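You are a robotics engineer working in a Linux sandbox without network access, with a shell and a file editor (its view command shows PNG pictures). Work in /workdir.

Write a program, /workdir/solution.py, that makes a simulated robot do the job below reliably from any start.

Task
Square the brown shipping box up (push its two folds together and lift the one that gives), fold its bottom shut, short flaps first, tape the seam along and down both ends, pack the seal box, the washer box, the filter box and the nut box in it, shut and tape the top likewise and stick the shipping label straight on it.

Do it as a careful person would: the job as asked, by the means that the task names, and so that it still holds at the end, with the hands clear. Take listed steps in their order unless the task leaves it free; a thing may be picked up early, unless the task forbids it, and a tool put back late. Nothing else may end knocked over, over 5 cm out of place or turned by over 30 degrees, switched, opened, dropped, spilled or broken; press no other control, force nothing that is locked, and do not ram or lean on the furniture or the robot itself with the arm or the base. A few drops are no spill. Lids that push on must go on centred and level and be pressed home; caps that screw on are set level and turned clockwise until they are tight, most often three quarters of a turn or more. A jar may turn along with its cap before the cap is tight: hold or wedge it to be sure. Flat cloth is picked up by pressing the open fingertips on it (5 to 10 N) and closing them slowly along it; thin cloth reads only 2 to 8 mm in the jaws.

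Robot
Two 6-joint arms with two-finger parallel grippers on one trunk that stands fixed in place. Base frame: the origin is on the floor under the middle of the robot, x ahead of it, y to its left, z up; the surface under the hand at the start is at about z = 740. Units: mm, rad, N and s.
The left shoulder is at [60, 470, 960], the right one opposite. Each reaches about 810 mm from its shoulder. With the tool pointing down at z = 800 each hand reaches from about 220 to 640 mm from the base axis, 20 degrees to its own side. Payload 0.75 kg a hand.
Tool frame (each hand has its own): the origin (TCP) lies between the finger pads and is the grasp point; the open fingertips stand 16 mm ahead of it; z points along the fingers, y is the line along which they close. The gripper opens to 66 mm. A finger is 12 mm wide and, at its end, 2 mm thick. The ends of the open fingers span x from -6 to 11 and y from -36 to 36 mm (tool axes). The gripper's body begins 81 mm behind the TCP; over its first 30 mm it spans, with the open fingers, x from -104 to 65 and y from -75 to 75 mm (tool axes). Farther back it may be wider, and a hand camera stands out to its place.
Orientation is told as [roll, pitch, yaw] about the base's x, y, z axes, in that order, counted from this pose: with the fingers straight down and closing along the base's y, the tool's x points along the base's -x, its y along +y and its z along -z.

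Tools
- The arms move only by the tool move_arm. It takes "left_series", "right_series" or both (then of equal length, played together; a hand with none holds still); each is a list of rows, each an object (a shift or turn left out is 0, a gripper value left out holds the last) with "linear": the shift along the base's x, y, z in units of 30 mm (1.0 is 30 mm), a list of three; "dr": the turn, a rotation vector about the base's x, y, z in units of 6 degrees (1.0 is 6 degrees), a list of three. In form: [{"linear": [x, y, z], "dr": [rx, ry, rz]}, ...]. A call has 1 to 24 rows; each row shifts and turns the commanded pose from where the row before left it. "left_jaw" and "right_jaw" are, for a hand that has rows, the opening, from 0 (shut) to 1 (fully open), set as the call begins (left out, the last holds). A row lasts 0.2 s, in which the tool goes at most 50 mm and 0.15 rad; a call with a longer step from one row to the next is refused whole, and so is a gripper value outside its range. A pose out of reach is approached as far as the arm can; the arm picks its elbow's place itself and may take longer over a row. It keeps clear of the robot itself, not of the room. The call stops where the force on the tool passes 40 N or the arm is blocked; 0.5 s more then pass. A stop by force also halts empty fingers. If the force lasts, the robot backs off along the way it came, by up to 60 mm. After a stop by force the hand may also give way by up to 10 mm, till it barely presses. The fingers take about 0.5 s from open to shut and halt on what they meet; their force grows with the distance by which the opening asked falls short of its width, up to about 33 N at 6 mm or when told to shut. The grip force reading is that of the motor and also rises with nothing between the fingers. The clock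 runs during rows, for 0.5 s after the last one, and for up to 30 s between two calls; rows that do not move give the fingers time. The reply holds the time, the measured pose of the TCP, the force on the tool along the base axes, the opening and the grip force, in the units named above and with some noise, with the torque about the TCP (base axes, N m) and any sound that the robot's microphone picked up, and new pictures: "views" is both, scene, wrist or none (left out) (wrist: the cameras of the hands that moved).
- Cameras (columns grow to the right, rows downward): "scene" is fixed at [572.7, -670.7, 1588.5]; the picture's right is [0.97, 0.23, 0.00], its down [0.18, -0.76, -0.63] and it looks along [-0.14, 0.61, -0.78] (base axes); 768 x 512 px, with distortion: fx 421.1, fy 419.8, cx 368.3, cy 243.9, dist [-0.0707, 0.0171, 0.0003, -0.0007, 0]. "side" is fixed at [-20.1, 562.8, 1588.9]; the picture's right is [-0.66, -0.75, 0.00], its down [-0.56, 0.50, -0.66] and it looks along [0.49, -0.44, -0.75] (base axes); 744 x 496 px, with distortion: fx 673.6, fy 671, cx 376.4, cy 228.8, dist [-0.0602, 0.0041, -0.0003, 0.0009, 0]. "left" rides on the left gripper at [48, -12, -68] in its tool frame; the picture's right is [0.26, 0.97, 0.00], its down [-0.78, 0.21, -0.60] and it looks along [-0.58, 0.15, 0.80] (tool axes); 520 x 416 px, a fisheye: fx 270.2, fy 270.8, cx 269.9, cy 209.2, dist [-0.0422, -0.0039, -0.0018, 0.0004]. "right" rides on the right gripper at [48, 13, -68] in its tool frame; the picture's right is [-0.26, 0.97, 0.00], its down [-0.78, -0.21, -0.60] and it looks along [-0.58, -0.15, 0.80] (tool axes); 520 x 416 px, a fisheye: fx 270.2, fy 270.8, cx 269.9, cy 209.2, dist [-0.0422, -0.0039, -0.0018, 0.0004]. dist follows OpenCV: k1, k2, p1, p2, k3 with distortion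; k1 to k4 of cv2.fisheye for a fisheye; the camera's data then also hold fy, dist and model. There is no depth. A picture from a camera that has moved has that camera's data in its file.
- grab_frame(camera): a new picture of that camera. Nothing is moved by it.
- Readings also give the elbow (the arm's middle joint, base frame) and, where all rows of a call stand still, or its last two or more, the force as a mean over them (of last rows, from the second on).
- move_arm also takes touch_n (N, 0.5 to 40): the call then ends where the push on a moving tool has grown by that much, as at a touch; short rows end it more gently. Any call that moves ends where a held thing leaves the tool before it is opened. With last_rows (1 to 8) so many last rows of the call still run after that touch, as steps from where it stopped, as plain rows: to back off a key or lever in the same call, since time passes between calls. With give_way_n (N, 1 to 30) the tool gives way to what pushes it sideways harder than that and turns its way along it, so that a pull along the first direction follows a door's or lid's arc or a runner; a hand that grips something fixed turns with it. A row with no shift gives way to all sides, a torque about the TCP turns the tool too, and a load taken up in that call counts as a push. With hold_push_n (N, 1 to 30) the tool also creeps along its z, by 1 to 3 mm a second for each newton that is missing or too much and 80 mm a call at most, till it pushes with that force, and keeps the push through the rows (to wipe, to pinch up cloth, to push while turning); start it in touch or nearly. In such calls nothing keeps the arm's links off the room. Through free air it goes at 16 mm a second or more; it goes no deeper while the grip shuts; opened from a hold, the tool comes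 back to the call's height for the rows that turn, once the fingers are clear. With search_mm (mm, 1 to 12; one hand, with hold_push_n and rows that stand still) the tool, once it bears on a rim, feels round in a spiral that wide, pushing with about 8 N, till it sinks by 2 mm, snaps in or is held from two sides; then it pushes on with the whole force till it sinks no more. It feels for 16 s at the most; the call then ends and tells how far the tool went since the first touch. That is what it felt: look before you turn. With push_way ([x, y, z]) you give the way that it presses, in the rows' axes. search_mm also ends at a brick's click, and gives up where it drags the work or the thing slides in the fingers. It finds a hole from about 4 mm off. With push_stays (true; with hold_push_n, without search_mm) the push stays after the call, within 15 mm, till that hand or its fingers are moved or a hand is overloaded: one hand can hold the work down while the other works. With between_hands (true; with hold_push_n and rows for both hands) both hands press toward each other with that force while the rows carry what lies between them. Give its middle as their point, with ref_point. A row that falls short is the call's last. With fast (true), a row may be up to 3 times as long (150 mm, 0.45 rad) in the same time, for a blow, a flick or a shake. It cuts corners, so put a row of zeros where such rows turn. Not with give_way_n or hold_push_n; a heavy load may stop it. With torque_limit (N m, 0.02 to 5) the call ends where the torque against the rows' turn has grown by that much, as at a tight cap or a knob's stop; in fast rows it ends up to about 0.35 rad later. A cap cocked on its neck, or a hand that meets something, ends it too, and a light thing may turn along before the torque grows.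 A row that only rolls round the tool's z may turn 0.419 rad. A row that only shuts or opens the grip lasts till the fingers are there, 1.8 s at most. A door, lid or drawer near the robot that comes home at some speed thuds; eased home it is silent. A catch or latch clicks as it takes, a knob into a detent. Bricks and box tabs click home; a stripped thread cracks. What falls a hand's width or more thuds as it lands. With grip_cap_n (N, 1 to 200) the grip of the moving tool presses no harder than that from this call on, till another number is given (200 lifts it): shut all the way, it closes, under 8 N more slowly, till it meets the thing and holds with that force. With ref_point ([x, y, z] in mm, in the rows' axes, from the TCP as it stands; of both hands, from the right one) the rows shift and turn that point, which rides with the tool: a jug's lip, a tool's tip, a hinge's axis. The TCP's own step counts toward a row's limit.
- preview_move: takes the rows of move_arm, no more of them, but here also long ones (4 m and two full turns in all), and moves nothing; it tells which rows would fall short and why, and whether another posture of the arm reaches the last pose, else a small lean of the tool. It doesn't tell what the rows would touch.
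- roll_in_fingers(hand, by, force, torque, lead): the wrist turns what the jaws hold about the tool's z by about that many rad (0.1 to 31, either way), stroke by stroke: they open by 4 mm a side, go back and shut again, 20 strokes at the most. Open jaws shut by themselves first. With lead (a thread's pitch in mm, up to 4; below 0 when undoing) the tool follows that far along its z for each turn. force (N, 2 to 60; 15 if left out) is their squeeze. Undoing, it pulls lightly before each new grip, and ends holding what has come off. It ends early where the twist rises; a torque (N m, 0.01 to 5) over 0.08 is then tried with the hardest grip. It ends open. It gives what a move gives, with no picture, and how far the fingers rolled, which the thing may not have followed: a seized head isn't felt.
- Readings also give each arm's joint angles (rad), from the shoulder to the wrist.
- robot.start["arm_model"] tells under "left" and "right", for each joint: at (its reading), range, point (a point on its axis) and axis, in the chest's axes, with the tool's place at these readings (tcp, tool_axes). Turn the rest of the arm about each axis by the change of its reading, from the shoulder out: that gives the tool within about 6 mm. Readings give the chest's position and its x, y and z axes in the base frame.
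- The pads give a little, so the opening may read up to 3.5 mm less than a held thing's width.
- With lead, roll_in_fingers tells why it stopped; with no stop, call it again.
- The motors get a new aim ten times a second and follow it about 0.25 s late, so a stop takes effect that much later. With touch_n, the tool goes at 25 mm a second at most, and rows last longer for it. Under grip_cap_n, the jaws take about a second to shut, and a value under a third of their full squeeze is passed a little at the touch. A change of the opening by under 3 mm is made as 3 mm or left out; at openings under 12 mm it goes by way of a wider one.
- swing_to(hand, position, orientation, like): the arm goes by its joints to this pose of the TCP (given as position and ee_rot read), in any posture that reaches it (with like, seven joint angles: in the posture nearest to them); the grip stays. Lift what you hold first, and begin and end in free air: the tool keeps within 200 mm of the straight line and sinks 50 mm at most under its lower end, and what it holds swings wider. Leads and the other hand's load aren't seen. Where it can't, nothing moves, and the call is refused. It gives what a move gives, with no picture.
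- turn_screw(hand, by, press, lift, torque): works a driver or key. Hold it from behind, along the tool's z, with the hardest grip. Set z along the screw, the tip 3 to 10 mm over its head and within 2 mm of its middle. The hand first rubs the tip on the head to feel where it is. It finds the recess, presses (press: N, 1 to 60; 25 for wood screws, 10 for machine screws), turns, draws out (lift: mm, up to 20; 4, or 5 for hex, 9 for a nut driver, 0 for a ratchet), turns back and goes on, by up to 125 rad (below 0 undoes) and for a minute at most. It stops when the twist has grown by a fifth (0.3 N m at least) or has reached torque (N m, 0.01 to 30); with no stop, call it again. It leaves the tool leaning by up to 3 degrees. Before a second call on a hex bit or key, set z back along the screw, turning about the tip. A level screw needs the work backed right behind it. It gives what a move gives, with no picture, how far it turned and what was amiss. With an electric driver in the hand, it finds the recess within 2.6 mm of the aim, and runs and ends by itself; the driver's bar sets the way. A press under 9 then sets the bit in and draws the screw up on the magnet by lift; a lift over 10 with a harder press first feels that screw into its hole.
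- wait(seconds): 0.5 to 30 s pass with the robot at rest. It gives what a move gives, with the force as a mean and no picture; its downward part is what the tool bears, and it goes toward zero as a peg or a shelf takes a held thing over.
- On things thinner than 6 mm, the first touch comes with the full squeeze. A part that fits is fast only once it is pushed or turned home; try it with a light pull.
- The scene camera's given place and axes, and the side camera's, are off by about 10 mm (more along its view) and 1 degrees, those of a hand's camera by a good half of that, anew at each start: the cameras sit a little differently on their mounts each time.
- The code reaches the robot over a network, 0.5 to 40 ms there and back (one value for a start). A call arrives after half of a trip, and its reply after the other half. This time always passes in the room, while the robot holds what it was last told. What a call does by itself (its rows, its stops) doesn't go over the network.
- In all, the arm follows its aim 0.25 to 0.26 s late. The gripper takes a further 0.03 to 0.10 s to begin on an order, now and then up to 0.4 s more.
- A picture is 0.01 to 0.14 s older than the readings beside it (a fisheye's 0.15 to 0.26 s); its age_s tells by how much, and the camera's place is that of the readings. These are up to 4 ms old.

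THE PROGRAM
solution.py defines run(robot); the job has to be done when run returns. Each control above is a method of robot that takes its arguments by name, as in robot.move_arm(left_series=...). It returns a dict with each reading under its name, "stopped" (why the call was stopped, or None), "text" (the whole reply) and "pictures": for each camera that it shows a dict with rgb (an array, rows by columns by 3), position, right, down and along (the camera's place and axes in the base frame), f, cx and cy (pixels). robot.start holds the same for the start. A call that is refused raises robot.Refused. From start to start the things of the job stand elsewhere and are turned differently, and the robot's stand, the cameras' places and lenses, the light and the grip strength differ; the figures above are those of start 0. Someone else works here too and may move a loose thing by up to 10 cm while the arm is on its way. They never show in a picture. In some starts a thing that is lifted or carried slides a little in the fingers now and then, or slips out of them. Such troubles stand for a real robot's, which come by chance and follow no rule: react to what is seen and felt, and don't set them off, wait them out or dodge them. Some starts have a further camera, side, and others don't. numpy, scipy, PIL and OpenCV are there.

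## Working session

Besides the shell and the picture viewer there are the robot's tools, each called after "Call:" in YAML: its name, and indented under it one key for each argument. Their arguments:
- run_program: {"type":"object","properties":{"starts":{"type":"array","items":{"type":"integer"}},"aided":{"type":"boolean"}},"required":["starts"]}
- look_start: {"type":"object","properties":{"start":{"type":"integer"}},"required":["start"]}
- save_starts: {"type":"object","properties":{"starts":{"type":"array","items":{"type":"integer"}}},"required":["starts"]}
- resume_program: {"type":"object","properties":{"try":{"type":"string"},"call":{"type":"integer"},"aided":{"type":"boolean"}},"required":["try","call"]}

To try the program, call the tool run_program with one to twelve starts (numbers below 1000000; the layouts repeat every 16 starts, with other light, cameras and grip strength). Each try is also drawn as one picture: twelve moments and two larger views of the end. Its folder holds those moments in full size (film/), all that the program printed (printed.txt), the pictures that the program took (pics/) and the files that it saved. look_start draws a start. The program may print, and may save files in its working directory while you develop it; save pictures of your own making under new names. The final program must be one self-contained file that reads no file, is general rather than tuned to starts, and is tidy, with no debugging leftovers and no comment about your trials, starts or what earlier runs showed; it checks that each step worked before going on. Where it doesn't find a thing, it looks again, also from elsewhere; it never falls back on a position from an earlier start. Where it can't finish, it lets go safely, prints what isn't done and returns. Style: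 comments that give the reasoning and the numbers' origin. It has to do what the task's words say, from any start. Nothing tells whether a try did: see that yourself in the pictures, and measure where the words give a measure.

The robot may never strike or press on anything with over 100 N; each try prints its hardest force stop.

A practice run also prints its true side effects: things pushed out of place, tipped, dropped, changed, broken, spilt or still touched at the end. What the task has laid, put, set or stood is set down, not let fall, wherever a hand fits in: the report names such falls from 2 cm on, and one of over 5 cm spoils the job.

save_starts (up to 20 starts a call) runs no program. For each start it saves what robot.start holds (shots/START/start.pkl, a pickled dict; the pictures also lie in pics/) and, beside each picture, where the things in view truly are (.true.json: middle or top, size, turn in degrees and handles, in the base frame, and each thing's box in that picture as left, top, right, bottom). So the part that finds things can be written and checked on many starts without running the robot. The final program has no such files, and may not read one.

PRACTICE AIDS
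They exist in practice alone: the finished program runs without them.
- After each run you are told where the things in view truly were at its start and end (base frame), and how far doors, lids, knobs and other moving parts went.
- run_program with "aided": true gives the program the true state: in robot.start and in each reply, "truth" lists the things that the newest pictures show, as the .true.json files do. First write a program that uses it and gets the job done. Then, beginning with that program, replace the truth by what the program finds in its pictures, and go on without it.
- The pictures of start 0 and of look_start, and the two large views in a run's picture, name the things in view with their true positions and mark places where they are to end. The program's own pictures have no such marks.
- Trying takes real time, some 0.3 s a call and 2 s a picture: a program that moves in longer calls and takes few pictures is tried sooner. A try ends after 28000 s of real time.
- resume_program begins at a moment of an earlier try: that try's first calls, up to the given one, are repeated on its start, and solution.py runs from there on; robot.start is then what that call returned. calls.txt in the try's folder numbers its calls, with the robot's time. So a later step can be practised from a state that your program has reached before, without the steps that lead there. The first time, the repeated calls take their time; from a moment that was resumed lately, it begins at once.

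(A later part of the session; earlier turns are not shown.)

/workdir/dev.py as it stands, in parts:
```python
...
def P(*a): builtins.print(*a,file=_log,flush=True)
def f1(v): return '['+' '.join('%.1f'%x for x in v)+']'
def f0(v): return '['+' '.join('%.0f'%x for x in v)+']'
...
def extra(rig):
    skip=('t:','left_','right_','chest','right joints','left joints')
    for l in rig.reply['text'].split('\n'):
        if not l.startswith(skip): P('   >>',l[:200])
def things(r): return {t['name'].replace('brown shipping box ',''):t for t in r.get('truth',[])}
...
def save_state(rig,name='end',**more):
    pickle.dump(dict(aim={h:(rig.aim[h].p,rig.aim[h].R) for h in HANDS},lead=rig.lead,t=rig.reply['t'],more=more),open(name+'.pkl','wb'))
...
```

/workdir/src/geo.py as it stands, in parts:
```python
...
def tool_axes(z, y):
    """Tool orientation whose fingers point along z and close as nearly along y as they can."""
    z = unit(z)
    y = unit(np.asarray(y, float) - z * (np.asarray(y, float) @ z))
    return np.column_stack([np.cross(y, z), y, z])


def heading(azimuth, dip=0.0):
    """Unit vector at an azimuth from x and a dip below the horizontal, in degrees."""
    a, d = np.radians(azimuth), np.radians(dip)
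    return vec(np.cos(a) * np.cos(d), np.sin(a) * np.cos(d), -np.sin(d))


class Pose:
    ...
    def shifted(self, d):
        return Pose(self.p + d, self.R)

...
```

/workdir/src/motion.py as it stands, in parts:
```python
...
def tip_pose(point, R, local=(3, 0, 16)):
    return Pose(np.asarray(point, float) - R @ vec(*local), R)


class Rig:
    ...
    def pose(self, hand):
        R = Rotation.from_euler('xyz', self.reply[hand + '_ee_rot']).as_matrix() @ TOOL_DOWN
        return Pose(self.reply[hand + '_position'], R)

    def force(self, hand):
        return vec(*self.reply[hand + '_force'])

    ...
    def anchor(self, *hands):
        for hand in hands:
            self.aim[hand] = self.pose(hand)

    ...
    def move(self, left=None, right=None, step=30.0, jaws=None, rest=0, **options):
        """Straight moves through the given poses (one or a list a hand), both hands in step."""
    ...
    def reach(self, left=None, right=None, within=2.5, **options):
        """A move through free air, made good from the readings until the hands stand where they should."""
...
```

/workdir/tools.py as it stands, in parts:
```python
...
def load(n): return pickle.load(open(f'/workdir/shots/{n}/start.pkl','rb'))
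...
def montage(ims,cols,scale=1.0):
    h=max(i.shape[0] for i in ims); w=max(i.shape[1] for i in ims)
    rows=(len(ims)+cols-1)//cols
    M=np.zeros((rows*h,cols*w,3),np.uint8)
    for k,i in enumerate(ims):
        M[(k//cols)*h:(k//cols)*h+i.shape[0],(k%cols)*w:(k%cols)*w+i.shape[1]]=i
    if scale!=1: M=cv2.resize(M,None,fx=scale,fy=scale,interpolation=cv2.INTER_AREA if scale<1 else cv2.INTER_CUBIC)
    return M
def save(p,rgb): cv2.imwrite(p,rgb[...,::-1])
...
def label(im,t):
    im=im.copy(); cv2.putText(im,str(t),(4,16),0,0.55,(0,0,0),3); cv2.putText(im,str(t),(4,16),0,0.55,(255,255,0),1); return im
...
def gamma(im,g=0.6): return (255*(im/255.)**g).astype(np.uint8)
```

View /workdir/tmp/a.png

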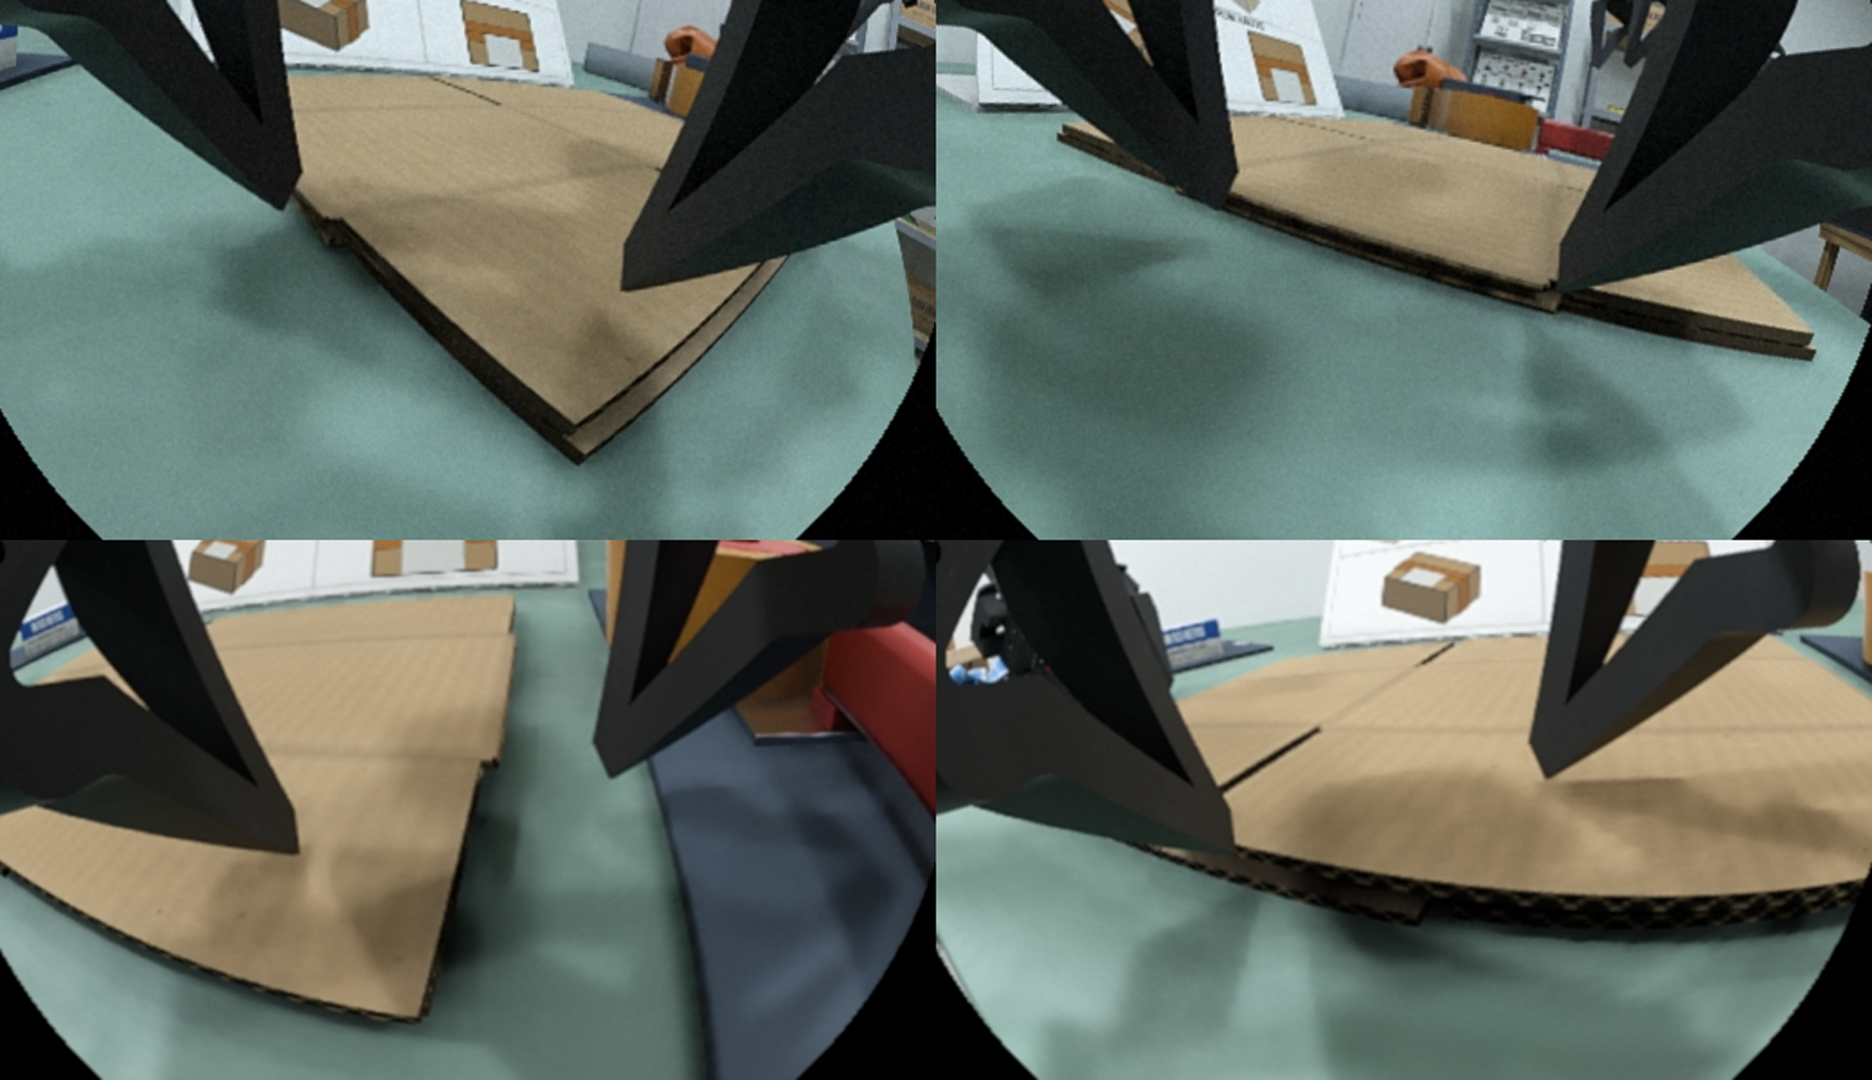

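```bash
cd /workdir; ls; cat src/geo.py; cat src/motion.py; cat dev.py; cat tools.py; cat solution.py; cat last; cat py; nproc; free -g
```

```text
__pycache__
dev.py
last
pics
py
runs
shots
solution.py
src
start0
tmp
tools.py
import numpy as np
import cv2
from scipy.spatial.transform import Rotation

X, Y, Z = np.eye(3)
TOOL_DOWN = np.diag([-1.0, 1.0, -1.0])


def vec(*values):
    return np.array(values, float)


def unit(v):
    v = np.asarray(v, float)
    return v / np.linalg.norm(v)


def turn(axis, degrees):
    return Rotation.from_rotvec(unit(axis) * np.radians(degrees)).as_matrix()


def rotvec(R):
    return Rotation.from_matrix(R).as_rotvec()


def from_rotvec(v):
    return Rotation.from_rotvec(v).as_matrix()


def tool_axes(z, y):
    """Tool orientation whose fingers point along z and close as nearly along y as they can."""
    z = unit(z)
    y = unit(np.asarray(y, float) - z * (np.asarray(y, float) @ z))
    return np.column_stack([np.cross(y, z), y, z])


def heading(azimuth, dip=0.0):
    """Unit vector at an azimuth from x and a dip below the horizontal, in degrees."""
    a, d = np.radians(azimuth), np.radians(dip)
    return vec(np.cos(a) * np.cos(d), np.sin(a) * np.cos(d), -np.sin(d))


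class Pose:
    def __init__(self, p=(0, 0, 0), R=None):
        self.p = np.array(p, float)
        self.R = np.eye(3) if R is None else np.array(R, float)

    def __matmul__(self, other):
        if isinstance(other, Pose):
            return Pose(self.R @ other.p + self.p, self.R @ other.R)
        return np.asarray(other, float) @ self.R.T + self.p

    def inv(self):
        return Pose(-self.R.T @ self.p, self.R.T)

    def shifted(self, d):
        return Pose(self.p + d, self.R)

    def turned(self, R, about):
        return Pose(about + R @ (self.p - about), R @ self.R)

    def towards(self, other, s):
        return Pose(self.p + s * (other.p - self.p), from_rotvec(s * rotvec(other.R @ self.R.T)) @ self.R)


class Camera:
    def __init__(self, pic):
        self.rgb = pic.get('rgb')
        R = np.column_stack([pic['right'], pic['down'], pic['along']]).astype(float)
        self.pose = Pose(pic['position'], Rotation.from_matrix(R).as_matrix())
        self.f = vec(pic['f'], pic.get('fy', pic['f']))
        self.c = vec(pic['cx'], pic['cy'])
        self.k = np.array(pic.get('dist', [0] * 5), float)
        self.fisheye = pic.get('model') == 'fisheye'

    def project(self, points, pose=None):
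        pose = pose or self.pose
        q = (np.asarray(points, float) - pose.p) @ pose.R
        k = self.k
        if self.fisheye:
            r = np.hypot(q[..., 0], q[..., 1]) + 1e-9
            t = np.minimum(np.arctan2(r, q[..., 2]), 1.6)
            t2 = t * t
            d = q[..., :2] * (t * (1 + t2 * (k[0] + t2 * (k[1] + t2 * (k[2] + t2 * k[3])))) / r)[..., None]
        else:
            n = np.clip(q[..., :2] / np.maximum(q[..., 2:], 1e-3), -1.6, 1.6)
            x, y = n[..., 0], n[..., 1]
            r2 = x * x + y * y
            g = 1 + r2 * (k[0] + r2 * (k[1] + r2 * k[4]))
            d = np.stack([x * g + 2 * k[2] * x * y + k[3] * (r2 + 2 * x * x),
                          y * g + k[2] * (r2 + 2 * y * y) + 2 * k[3] * x * y], -1)
        return d * self.f + self.c

    def rays(self, pixels, pose=None):
        px = np.asarray(pixels, float).reshape(-1, 1, 2)
        K = np.array([[self.f[0], 0, self.c[0]], [0, self.f[1], self.c[1]], [0, 0, 1]])
        n = (cv2.fisheye.undistortPoints(px, K, self.k[:4]) if self.fisheye
             else cv2.undistortPoints(px, K, self.k)).reshape(-1, 2)
        d = np.column_stack([n, np.ones(len(n))]) @ (pose or self.pose).R.T
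        return d / np.linalg.norm(d, axis=1, keepdims=True)

    def on_level(self, pixels, z):
        d = self.rays(pixels)
        return self.pose.p + d * ((z - self.pose.p[2]) / d[:, 2])[:, None]

    def resample(self, points):
        uv = self.project(points).astype(np.float32)
        return cv2.remap(self.rgb, uv[..., 0], uv[..., 1], cv2.INTER_LINEAR)


UPPER_ARM, ELBOW_KINK, FOREARM, HAND = 305.94, np.arctan2(60, 300), 300.0, 199.7
SHOULDER = {'left': vec(60, 470, 960), 'right': vec(60, -470, 960)}
SIDE = {'left': 1.0, 'right': -1.0}


def joints_for(hand, pose, near=None):
    """The six joint angles of a pose (elbow up, the wrist solution nearest to `near`), and the reach in hand."""
    w = pose.p - HAND * pose.R[:, 2] - SHOULDER[hand]
    az = np.arctan2(w[1], w[0])
    r, d = np.hypot(w[0], w[1]), np.linalg.norm(w)
    spare = UPPER_ARM + FOREARM - d
    bend = np.arccos(np.clip((d * d - UPPER_ARM ** 2 - FOREARM ** 2) / (2 * UPPER_ARM * FOREARM), -1, 1))
    upper = np.arctan2(r, w[2]) - np.arctan2(FOREARM * np.sin(bend), UPPER_ARM + FOREARM * np.cos(bend))
    q2, q4 = upper - ELBOW_KINK, bend + ELBOW_KINK
    M = (turn(Z, np.degrees(az)) @ turn(Y, np.degrees(q2 + q4))).T @ pose.R
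    q6 = np.arccos(np.clip(M[2, 2], -1, 1))
    q5, q7 = np.arctan2(M[1, 2], M[0, 2]), np.arctan2(M[2, 1], -M[2, 0])
    s = -SIDE[hand]
    options = [vec(s * az, q2, q4, s * wrap(q5 + f * np.pi), (1 - 2 * f) * q6, s * wrap(q7 + f * np.pi)) for f in (0, 1)]
    ref = np.zeros(6) if near is None else near
    return min(options, key=lambda q: abs(q[3] - ref[3]) + (near is not None) * abs(q[4] - ref[4])), spare


def wrap(a):
    return (a + np.pi) % (2 * np.pi) - np.pi


def forward(hand, q):
    """Tool pose of six joint angles, with the joints' axes and a point on each."""
    s = -SIDE[hand]
    R1 = from_rotvec(Z * s * q[0])
    elbow = SHOULDER[hand] + R1 @ from_rotvec(Y * (q[1] + ELBOW_KINK)) @ (Z * UPPER_ARM)
    R3 = R1 @ from_rotvec(Y * (q[1] + q[2]))
    wrist = elbow + R3[:, 2] * FOREARM
    R4 = R3 @ from_rotvec(Z * s * q[3])
    R = R4 @ from_rotvec(Y * q[4]) @ from_rotvec(Z * s * q[5])
    axes = np.array([Z * s, R1[:, 1], R1[:, 1], R3[:, 2] * s, R4[:, 1], R[:, 2] * s])
    points = np.array([SHOULDER[hand], SHOULDER[hand], elbow, wrist, wrist, wrist])
    return Pose(wrist + HAND * R[:, 2], R), axes, points


def jacobian(hand, q):
    """Columns: the TCP's shift (m) and turn (rad) for each joint."""
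    pose, axes, points = forward(hand, q)
    return np.vstack([np.cross(axes, pose.p - points).T / 1000, axes.T])
from geo import *

HANDS = ('left', 'right')
# How far each joint trails its command through friction (rad).
PLAY = vec(0.004, 0.010, 0.010, 0.003, 0.004, 0.003)


def tip_pose(point, R, local=(3, 0, 16)):
    return Pose(np.asarray(point, float) - R @ vec(*local), R)


class Rig:
    def __init__(self, robot):
        self.robot = robot
        self.reply = robot.start
        self.aim = {h: self.pose(h) for h in HANDS}
        self.lead = {h: np.zeros(6) for h in HANDS}

    def pose(self, hand):
        R = Rotation.from_euler('xyz', self.reply[hand + '_ee_rot']).as_matrix() @ TOOL_DOWN
        return Pose(self.reply[hand + '_position'], R)

    def force(self, hand):
        return vec(*self.reply[hand + '_force'])

    def width(self, hand):
        return self.reply[hand + '_gripper_width']

    def joints(self, hand):
        return np.delete(self.reply[hand + '_joint angles'], 2)

    def anchor(self, *hands):
        for hand in hands:
            self.aim[hand] = self.pose(hand)

    def _rows(self, hand, path):
        def command(pose, q, lead):
            shift = jacobian(hand, q) @ (PLAY * lead)
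            return Pose(pose.p + 1000 * shift[:3], from_rotvec(shift[3:]) @ pose.R)

        q, lead = joints_for(hand, self.aim[hand], self.joints(hand))[0], self.lead[hand]
        at, rows = command(self.aim[hand], q, lead), []
        for pose in path:
            q_next = joints_for(hand, pose, q)[0]
            lead, q = np.clip(lead + wrap(q_next - q) / 0.003, -1, 1), q_next
            to = command(pose, q, lead)
            step, spin = to.p - at.p, rotvec(to.R @ at.R.T)
            step *= min(1, 49.5 / (np.linalg.norm(step) + 1e-9))
            spin *= min(1, 0.149 / (np.linalg.norm(spin) + 1e-9))
            rows.append({'linear': (step / 30).tolist(), 'dr': (np.degrees(spin) / 6).tolist()})
            at = Pose(at.p + step, from_rotvec(spin) @ at.R)
        self.aim[hand], self.lead[hand] = path[-1], lead
        return rows

    def play(self, paths, jaws=None, **options):
        """Runs lists of poses, one a row; returns why the robot stopped early, or None."""
        count = max(len(p) for p in paths.values())
        paths = {h: list(p) + [p[-1]] * (count - len(p)) for h, p in paths.items()}
        for first in range(0, count, 24):
            args = dict(options)
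            for hand, path in paths.items():
                args[hand + '_series'] = self._rows(hand, path[first:first + 24])
                if jaws and hand in jaws:
                    args[hand + '_jaw'] = float(np.clip(jaws[hand] / 66, 0, 1))
            self.reply = self.robot.move_arm(**args)
            short = [key + ': ' + str(self.reply[key]) for key in self.reply if ' hand ' in key and 'reach' in key]
            if self.reply['stopped'] or short:
                for hand in paths:
                    if self.reply['stopped']:
                        self.lead[hand] = np.zeros(6)
                    if self.reply['stopped'] or any(text.startswith(hand) for text in short):
                        self.anchor(hand)
                return self.reply['stopped'] or short[0]
        return None

    def move(self, left=None, right=None, step=30.0, jaws=None, rest=0, **options):
        """Straight moves through the given poses (one or a list a hand), both hands in step."""
        ways = {h: ([w] if isinstance(w, Pose) else list(w)) for h, w in zip(HANDS, (left, right)) if w is not None}
        for h in (jaws or {}):
            ways.setdefault(h, [self.aim[h]])
        paths = {h: [] for h in ways}
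        at = {h: self.aim[h] for h in ways}
        for k in range(max(len(w) for w in ways.values())):
            to = {h: w[min(k, len(w) - 1)] for h, w in ways.items()}
            n = max(max(np.linalg.norm(to[h].p - at[h].p) / step,
                        np.linalg.norm(rotvec(to[h].R @ at[h].R.T)) / min(0.12, step / 150)) for h in ways)
            n = max(1, int(np.ceil(n - 1e-6)))
            for h in ways:
                paths[h] += [at[h].towards(to[h], (i + 1) / n) for i in range(n)]
            at = to
        for h in ways:
            paths[h] += [at[h]] * rest
        return self.play(paths, jaws, **options)

    def reach(self, left=None, right=None, within=2.5, **options):
        """A move through free air, made good from the readings until the hands stand where they should."""
        goals = {h: (w if isinstance(w, Pose) else w[-1]) for h, w in zip(HANDS, (left, right)) if w is not None}
        stop = self.move(left, right, **options)
        for _ in range(3):
            self.anchor(*goals)
            off = {h: g for h, g in goals.items() if np.linalg.norm(self.pose(h).p - g.p) > within
                   or np.linalg.norm(rotvec(self.pose(h).R @ g.R.T)) > within / 100}
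            if stop or not off:
                break
            stop = self.move(**off, step=10)
        self.anchor(*goals)
        return stop

    def look(self, name):
        return Camera(self.robot.grab_frame(camera=name)['pictures'][name])
import sys, pickle, os, builtins
sys.path.insert(0,'/workdir/src')
from motion import *
np.set_printoptions(precision=1,suppress=True,linewidth=200)
_log=open('log.txt','a') if os.path.exists('.link') else sys.stdout
def P(*a): builtins.print(*a,file=_log,flush=True)
def f1(v): return '['+' '.join('%.1f'%x for x in v)+']'
def f0(v): return '['+' '.join('%.0f'%x for x in v)+']'
def st(rig,tag='',hands=HANDS):
    for h in hands:
        m=rig.pose(h);c=rig.aim[h]
        P(tag,h[0],'t%.0f'%rig.reply['t'],f0(m.p),'e',f1(m.p-c.p),'%.1f'%np.degrees(np.linalg.norm(rotvec(m.R@c.R.T))),'F',f0(rig.force(h)),'w%.1f'%rig.width(h),'q5 %.2f'%rig.joints(h)[4])
    extra(rig)
def extra(rig):
    skip=('t:','left_','right_','chest','right joints','left joints')
    for l in rig.reply['text'].split('\n'):
        if not l.startswith(skip): P('   >>',l[:200])
def things(r): return {t['name'].replace('brown shipping box ',''):t for t in r.get('truth',[])}
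def boxst(r,tag=''):
    T=things(r)
    nm=lambda k:(k[0]+'W' if k.endswith('wall') else k[0]+k.split()[1][0])
    s=' '.join('%s=%.0f'%(nm(k),T[k]['now']) for k in sorted(T,key=lambda k:nm(k)[1] if 'now' in T[k] else '') if 'now' in T[k])
    b=T.get('brown shipping box',{})
    P('   BOX',tag,b.get('centre'),b.get('yaw'),b.get('tilt'),s)
def save_state(rig,name='end',**more):
    pickle.dump(dict(aim={h:(rig.aim[h].p,rig.aim[h].R) for h in HANDS},lead=rig.lead,t=rig.reply['t'],more=more),open(name+'.pkl','wb'))
def load_state(rig,run,name='end'):
    s=pickle.load(open(f'/workdir/runs/{run}/{name}.pkl','rb'))
    rig.aim={h:Pose(*s['aim'][h]) for h in HANDS}; rig.lead=s['lead']
    return s['more']
import json,pickle,sys
import numpy as np, cv2
def load(n): return pickle.load(open(f'/workdir/shots/{n}/start.pkl','rb'))
def truth(n):
    out={}
    import glob
    for f in glob.glob(f'/workdir/shots/{n}/pics/*.true.json'):
        for t in json.load(open(f))['things']: out.setdefault(t['name'],t)
    return out
def montage(ims,cols,scale=1.0):
    h=max(i.shape[0] for i in ims); w=max(i.shape[1] for i in ims)
    rows=(len(ims)+cols-1)//cols
    M=np.zeros((rows*h,cols*w,3),np.uint8)
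    for k,i in enumerate(ims):
        M[(k//cols)*h:(k//cols)*h+i.shape[0],(k%cols)*w:(k%cols)*w+i.shape[1]]=i
    if scale!=1: M=cv2.resize(M,None,fx=scale,fy=scale,interpolation=cv2.INTER_AREA if scale<1 else cv2.INTER_CUBIC)
    return M
def save(p,rgb): cv2.imwrite(p,rgb[...,::-1])
def rd(p): return cv2.imread(p)[...,::-1].copy()
def label(im,t):
    im=im.copy(); cv2.putText(im,str(t),(4,16),0,0.55,(0,0,0),3); cv2.putText(im,str(t),(4,16),0,0.55,(255,255,0),1); return im
sys.path.insert(0,'/workdir/src')
from geo import *
def plane_view(cam,o,u,v,w,h,s):
    """o: top-left, u: right dir, v: down dir, s px/mm"""
    a,b=np.meshgrid(np.arange(int(w*s))/s,np.arange(int(h*s))/s)
    return cam.resample(np.asarray(o,float)+a[...,None]*np.asarray(u,float)+b[...,None]*np.asarray(v,float))
def grid(im,s,x0,y0,sx=1,sy=1,d=20):
    im=im.copy(); o=im.copy()
    for k in range(0,int(im.shape[1]/s)+1,d):
        cv2.line(o,(int(k*s),0),(int(k*s),im.shape[0]),(0,255,255),1); cv2.putText(im,str(x0+sx*k),(int(k*s)+2,12),0,0.4,(255,255,0),1); cv2.putText(o,str(x0+sx*k),(int(k*s)+2,12),0,0.4,(255,255,0),1)
    for k in range(0,int(im.shape[0]/s)+1,d):
        cv2.line(o,(0,int(k*s)),(im.shape[1],int(k*s)),(0,255,255),1); cv2.putText(im,str(y0+sy*k),(2,int(k*s)+12),0,0.4,(255,255,0),1); cv2.putText(o,str(y0+sy*k),(2,int(k*s)+12),0,0.4,(255,255,0),1)
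    return cv2.addWeighted(im,0.7,o,0.3,0)
def gamma(im,g=0.6): return (255*(im/255.)**g).astype(np.uint8)
import sys
sys.path.insert(0,'/workdir')
from dev import *
def run(robot):
    rig=Rig(robot); pics={}
    def snap(n,c):
        r=robot.grab_frame(camera=c); pics[n]=r['pictures'][c]; st(rig,n,[c])
    # camera 36 deg off the fingers
    R=tool_axes(heading(-50,55),heading(40))
    rig.move(left=tip_pose([330,200,850],R),right=tip_pose([330,-215,850],tool_axes(heading(20,70),heading(110))))
    rig.reach(left=tip_pose([320,150,758],R));snap('a','left')
    R=tool_axes(heading(-80,45),heading(10))
    rig.reach(left=tip_pose([390,175,752],R));snap('b','left')
    rig.reach(right=tip_pose([330,-205,762],tool_axes(heading(20,62),heading(110))));snap('c','right')
    rig.move(right=tip_pose([310,-150,800],tool_axes(heading(30,62),heading(120))))
    rig.reach(right=tip_pose([300,-40,760],tool_axes(heading(35,50),heading(125))));snap('d','right')
    pickle.dump(pics,open('pics.pkl','wb'))
#!/bin/bash
# newest run dir(s)
cd /workdir/runs; n=$(ls | tail -1 | cut -d_ -f1); for d in ${n}_*; do echo "== $d  ($(wc -l < $d/calls.txt) calls)"; cat $d/log.txt 2>/dev/null | cut -c1-${W:-200} | tail -${1:-200}; done
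#!/bin/bash
cd /workdir; PYTHONPATH=/workdir:/workdir/src:$PYTHONPATH exec python3 "$@"
2
               total        used        free      shared  buff/cache   available
Mem:               3           0           3           0           0           3
Swap:              0           0           0
```

View /workdir/start0/pics/000_scene.png

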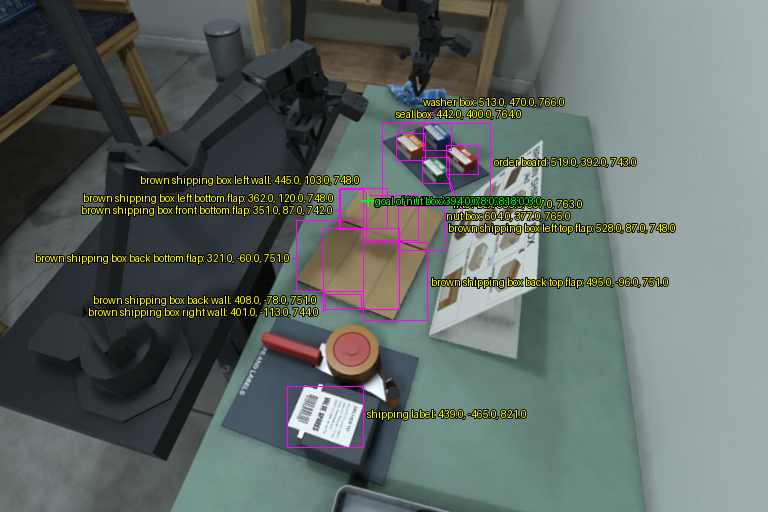

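```bash
cd /workdir; ls runs runs/013_start4 tmp; ls shots/4/pics; cat shots/4/pics/000_scene.true.json | head -c 5000
```

```text
runs:
002_start4
003_start4
004_start4
005_start4
006_start4
007_start4
008_start4
009_start21
009_start4
010_start21
011_start4
012_start4
013_start4

runs/013_start4:
calls.txt
film
film.png
log.txt
pics
pics.pkl
printed.txt
solution.py

tmp:
a.png
b.png
fr.py
fr2.py
m0.png
m1.png
000_left.json
000_left.png
000_left.true.json
000_right.json
000_right.png
000_right.true.json
000_scene.json
000_scene.png
000_scene.true.json
000_side.json
000_side.png
000_side.true.json
{"time_s": 0.0, "things": [{"name": "brown shipping box", "centre": [410.0, 50.0, 742.0], "size": [220.0, 101.0, 4.0], "yaw": -90.0, "tilt": 0, "foot_top_z": [740.0, 743.0], "box": [361, 265, 444, 313]}, {"name": "seal box", "centre": [631.0, 421.0, 764.0], "size": [75.0, 56.0, 36.0], "yaw": 150.0, "tilt": 0, "foot_top_z": [746.0, 782.0], "box": [191, 287, 229, 334]}, {"name": "brown shipping box inside", "top": [365.0, 50.0, 818.0], "size": [208.0, 138.0], "yaw": -90.0}, {"name": "washer box", "centre": [579.0, 336.0, 766.0], "size": [80.0, 50.0, 40.0], "yaw": 145.0, "tilt": 0, "foot_top_z": [746.0, 786.0], "box": [243, 278, 275, 322]}, {"name": "filter box", "centre": [521.0, 489.0, 763.0], "size": [70.0, 45.0, 34.0], "yaw": 147.0, "tilt": 0, "foot_top_z": [746.0, 780.0], "box": [204, 346, 235, 391]}, {"name": "nut box", "centre": [468.0, 405.0, 765.0], "size": [80.0, 52.0, 38.0], "yaw": 151.0, "tilt": 0, "foot_top_z": [746.0, 784.0], "box": [252, 329, 290, 381]}, {"name": "shipping label", "centre": [450.0, -450.0, 821.0], "size": [76.0, 114.0, 0.0], "yaw": -90.0, "tilt": 0, "foot_top_z": [820.0, 822.0], "box": [542, 122, 555, 129]}, {"name": "brown shipping box back bottom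 flap", "centre": [321.0, -100.0, 751.0], "handles": [[291.0, -136.0, 751.0]], "moves": "turns", "axis": [0.0, -1.0, 0.0], "pivot": [359.0, -100.0, 751.0], "now": 0.0, "shut_open": [90.0, 0.0], "box": [444, 206, 531, 285]}, {"name": "brown shipping box back wall", "centre": [410.0, -100.0, 751.0], "moves": "turns", "axis": [-1.0, 0.0, 0.0], "pivot": [410.0, -210.0, 749.0], "now": 178.0, "shut_open": [90.0, 0.0], "box": [407, 183, 505, 265]}, {"name": "brown shipping box front bottom flap", "centre": [321.0, 50.0, 742.0], "handles": [[291.0, 86.0, 742.0]], "moves": "turns", "axis": [0.0, 1.0, 0.0], "pivot": [359.0, 50.0, 742.0], "now": 0.0, "shut_open": [90.0, 0.0], "box": [398, 265, 490, 334]}, {"name": "brown shipping box left bottom flap", "centre": [325.0, 85.0, 748.0], "handles": [[295.0, 61.0, 749.0]], "moves": "turns", "axis": [0.0, -1.0, 0.03], "pivot": [363.0, 85.0, 748.0], "now": 0.0, "shut_open": [90.0, 0.0], "box": [396, 265, 469, 332]}, {"name": "brown shipping box back top flap", "centre": [499.0, -100.0, 751.0], "handles": [[529.0, -100.0, 751.0]], "moves": "turns", "axis": [0.0, 1.0, 0.0], "pivot": [461.0, -100.0, 751.0], "now": 0.0, "shut_open": [90.0, 0.0], "box": [382, 165, 463, 237]}, {"name": "brown shipping box left wall", "centre": [410.0, 85.0, 748.0], "moves": "turns", "axis": [-1.0, 0.0, 0.0], "pivot": [410.0, 10.0, 749.0], "now": 2.0, "shut_open": [90.0, 0.0], "box": [362, 239, 442, 311]}, {"name": "brown shipping box front top flap", "centre": [499.0, 50.0, 742.0], "handles": [[529.0, 50.0, 742.0]], "moves": "turns", "axis": [0.0, -1.0, 0.0], "pivot": [461.0, 50.0, 742.0], "now": 0.0, "shut_open": [90.0, 0.0], "box": [357, 219, 408, 282]}, {"name": "brown shipping box left top flap", "centre": [495.0, 85.0, 748.0], "handles": [[525.0, 85.0, 748.0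]], "moves": "turns", "axis": [0.0, 1.0, -0.03], "pivot": [457.0, 85.0, 748.0], "now": 0.0, "shut_open": [90.0, 0.0], "box": [349, 220, 408, 282]}, {"name": "red tape gun", "centre": [410.0, -315.0, 775.0], "size": [307.0, 125.0, 58.0], "yaw": 0.0, "tilt": 0, "foot_top_z": [746.0, 804.0], "handles": [[317.0, -332.0, 775.0]], "box": [476, 108, 577, 196]}]}
```

```bash
cd /workdir; cat > tmp/v.py <<'E'
from tools import *
p=pickle.load(open('runs/013_start4/pics.pkl','rb'))
ims=[label(gamma(np.array(p[k]['rgb'])),k) for k in 'abcd']
save('tmp/a.png',montage(ims,2,1.5))
E
./py tmp/v.py
```

```text
(no output)
```

View /workdir/tmp/a.png

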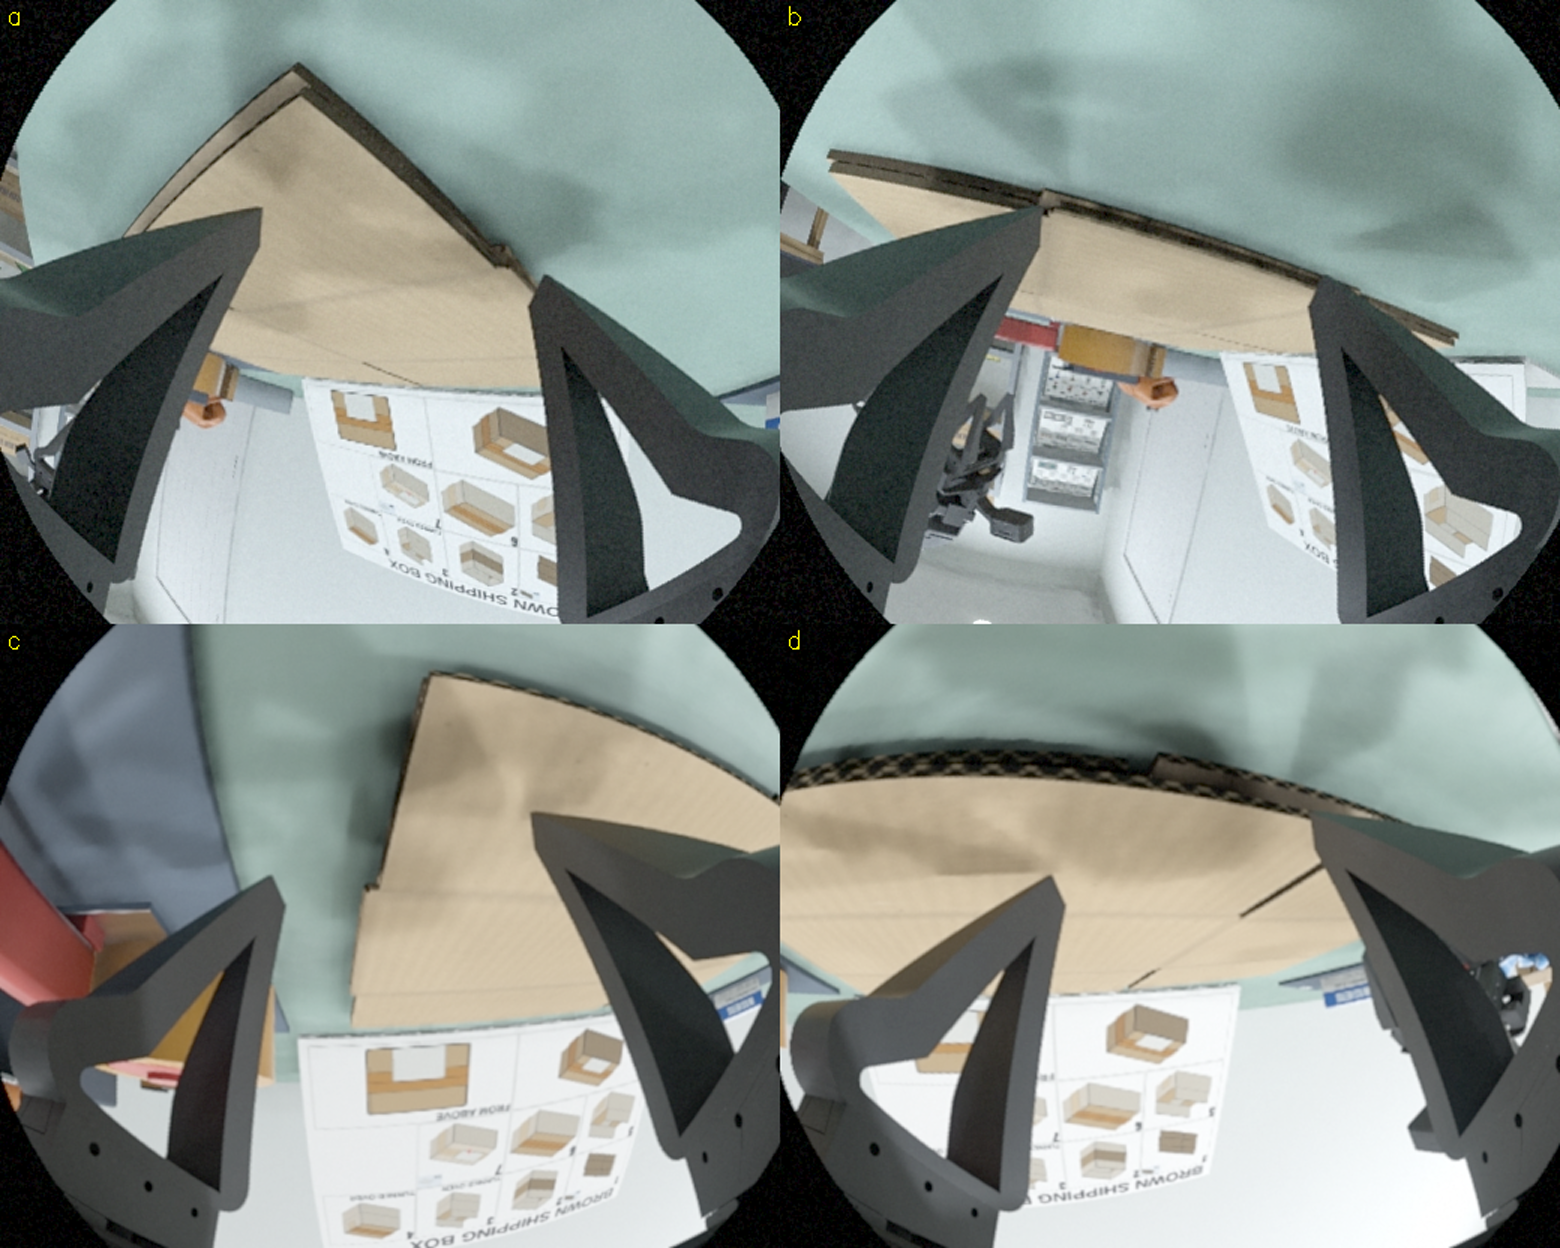

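```bash
cd /workdir; cat > tmp/v.py <<'E'
from tools import *
p=pickle.load(open('runs/013_start4/pics.pkl','rb'))
def z(k,x,y,w=70,h=50): return cv2.resize(gamma(np.array(p[k]['rgb']),0.45)[y-h//2:y+h//2,x-w//2:x+w//2],None,fx=9,fy=9,interpolation=cv2.INTER_LANCZOS4)
save('tmp/a.png',montage([z('a',335,172),z('b',182,135),z('b',365,185),z('d',250,97)],2))
E
./py tmp/v.py
```

```text
(no output)
```

View /workdir/tmp/a.png

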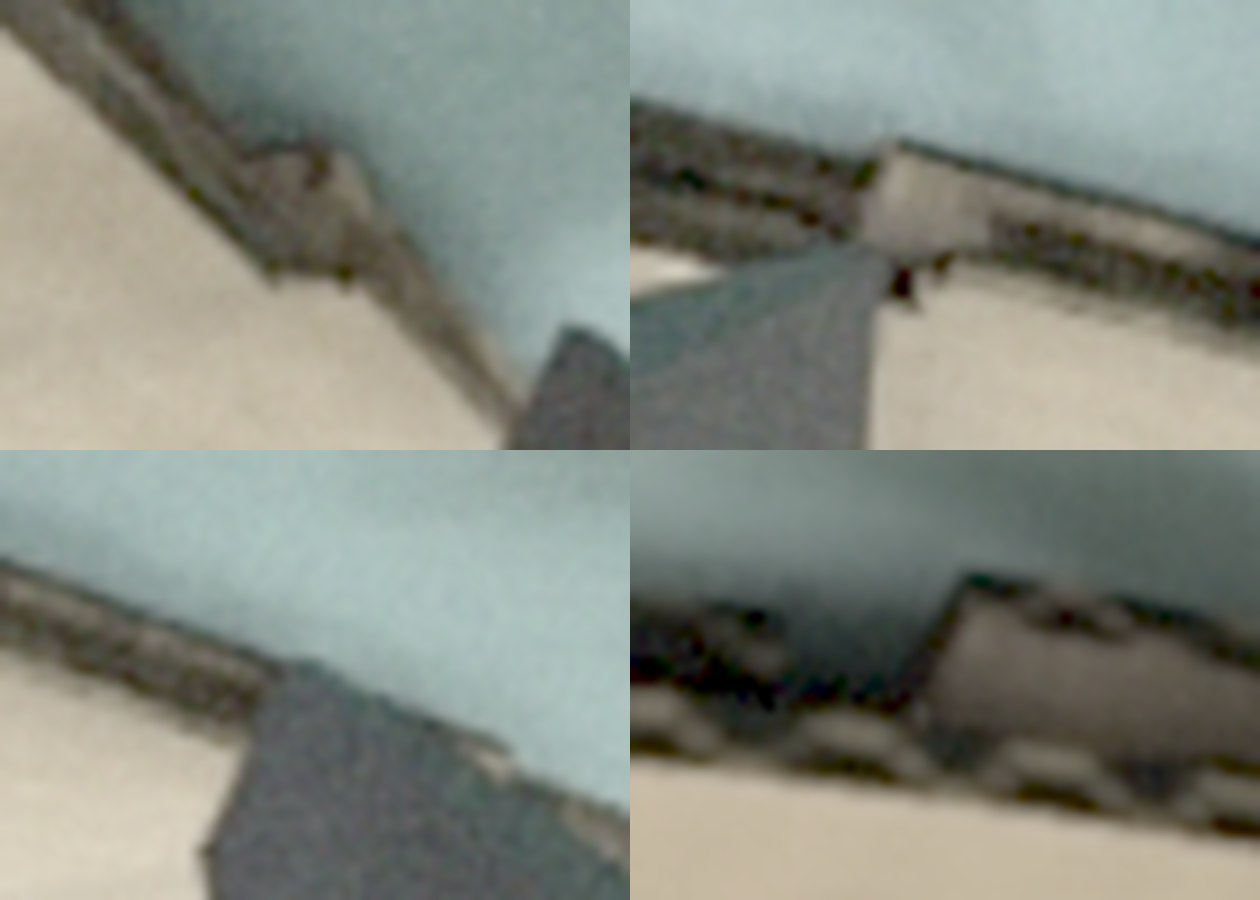

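```bash
cd /workdir; cat > solution.py <<'E'
import sys
sys.path.insert(0,'/workdir')
from dev import *
def spat(az,dip,sgn):
    z=heading(az,dip); up=heading(az,dip-90)
    return tool_axes(z,sgn*up), vec(2,-sgn*34,16)
def run(robot):
    rig=Rig(robot)
    RL,lL=spat(0,62,1); RR,lR=spat(50,48,-1)
    tl=lambda: rig.pose('left')@lL
    tr=lambda: rig.pose('right')@lR
    def rep(tag):
        P(tag,'L',f1(tl()),f0(rig.force('left')),'R',f1(tr()),f0(rig.force('right'))); extra(rig)
        T=things(rig.reply); b=T.get('brown shipping box',{})
        P('     ',b.get('centre'),b.get('yaw'),b.get('tilt'),' '.join('%s=%s'%(k[0]+k.split()[1][0],T[k]['now']) for k in T if 'now' in T[k]))
    rig.move(left=tip_pose([262,40,850],RL,lL),right=tip_pose([330,-235,850],RR,lR))
    rig.reach(left=tip_pose([262,40,765],RL,lL),right=tip_pose([330,-235,765],RR,lR)); rep('above')
    robot.grab_frame(camera='side')
    rig.move(left=tip_pose([262,40,715],RL,lL),step=4,touch_n=8); rep('touchL'); zl=tl()[2]
    rig.anchor('left')
    rig.move(right=tip_pose([330,-235,715],RR,lR),step=4,touch_n=8); rep('touchR'); zr=tr()[2]
    rig.anchor('right')
    rig.reach(left=tip_pose([262,40,zl+15],RL,lL),right=tip_pose([330,-235,zr+15],RR,lR));
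    rig.reach(left=tip_pose([266,40,zl+7],RL,lL),within=1,step=5); rep('hover')
    x=266
    for k in range(12):
        x+=4
        rig.reach(left=tip_pose([x,40,zl+7],RL,lL),within=1.2,step=5); rep('fwd')
        if things(rig.reply)['brown shipping box']['centre'][0]>414: break
    rig.move(left=rig.aim['left'].shifted(-12*Z),step=4); rep('press')
    robot.grab_frame(camera='left')
    rig.reach(right=tip_pose([330,-235,zr+2],RR,lR),within=1,step=5); rep('hoverR')
    for y in (-222,-214,-208,-203):
        rig.reach(right=tip_pose([330,y,zr+2],RR,lR),within=1.2,step=5); rep('in')
    robot.grab_frame(camera='right')
    for th in (3,6,10,15,20,25):
        a=np.radians(th)
        rig.move(right=tip_pose([330,-60-140*np.cos(a),zr+2+140*np.sin(a)],RR,lR),step=5); rep('lift%d'%th)
    robot.grab_frame(camera='scene');robot.grab_frame(camera='side')
    save_state(rig,zl=zl,zr=zr)
E
```

```text
(no output)
```

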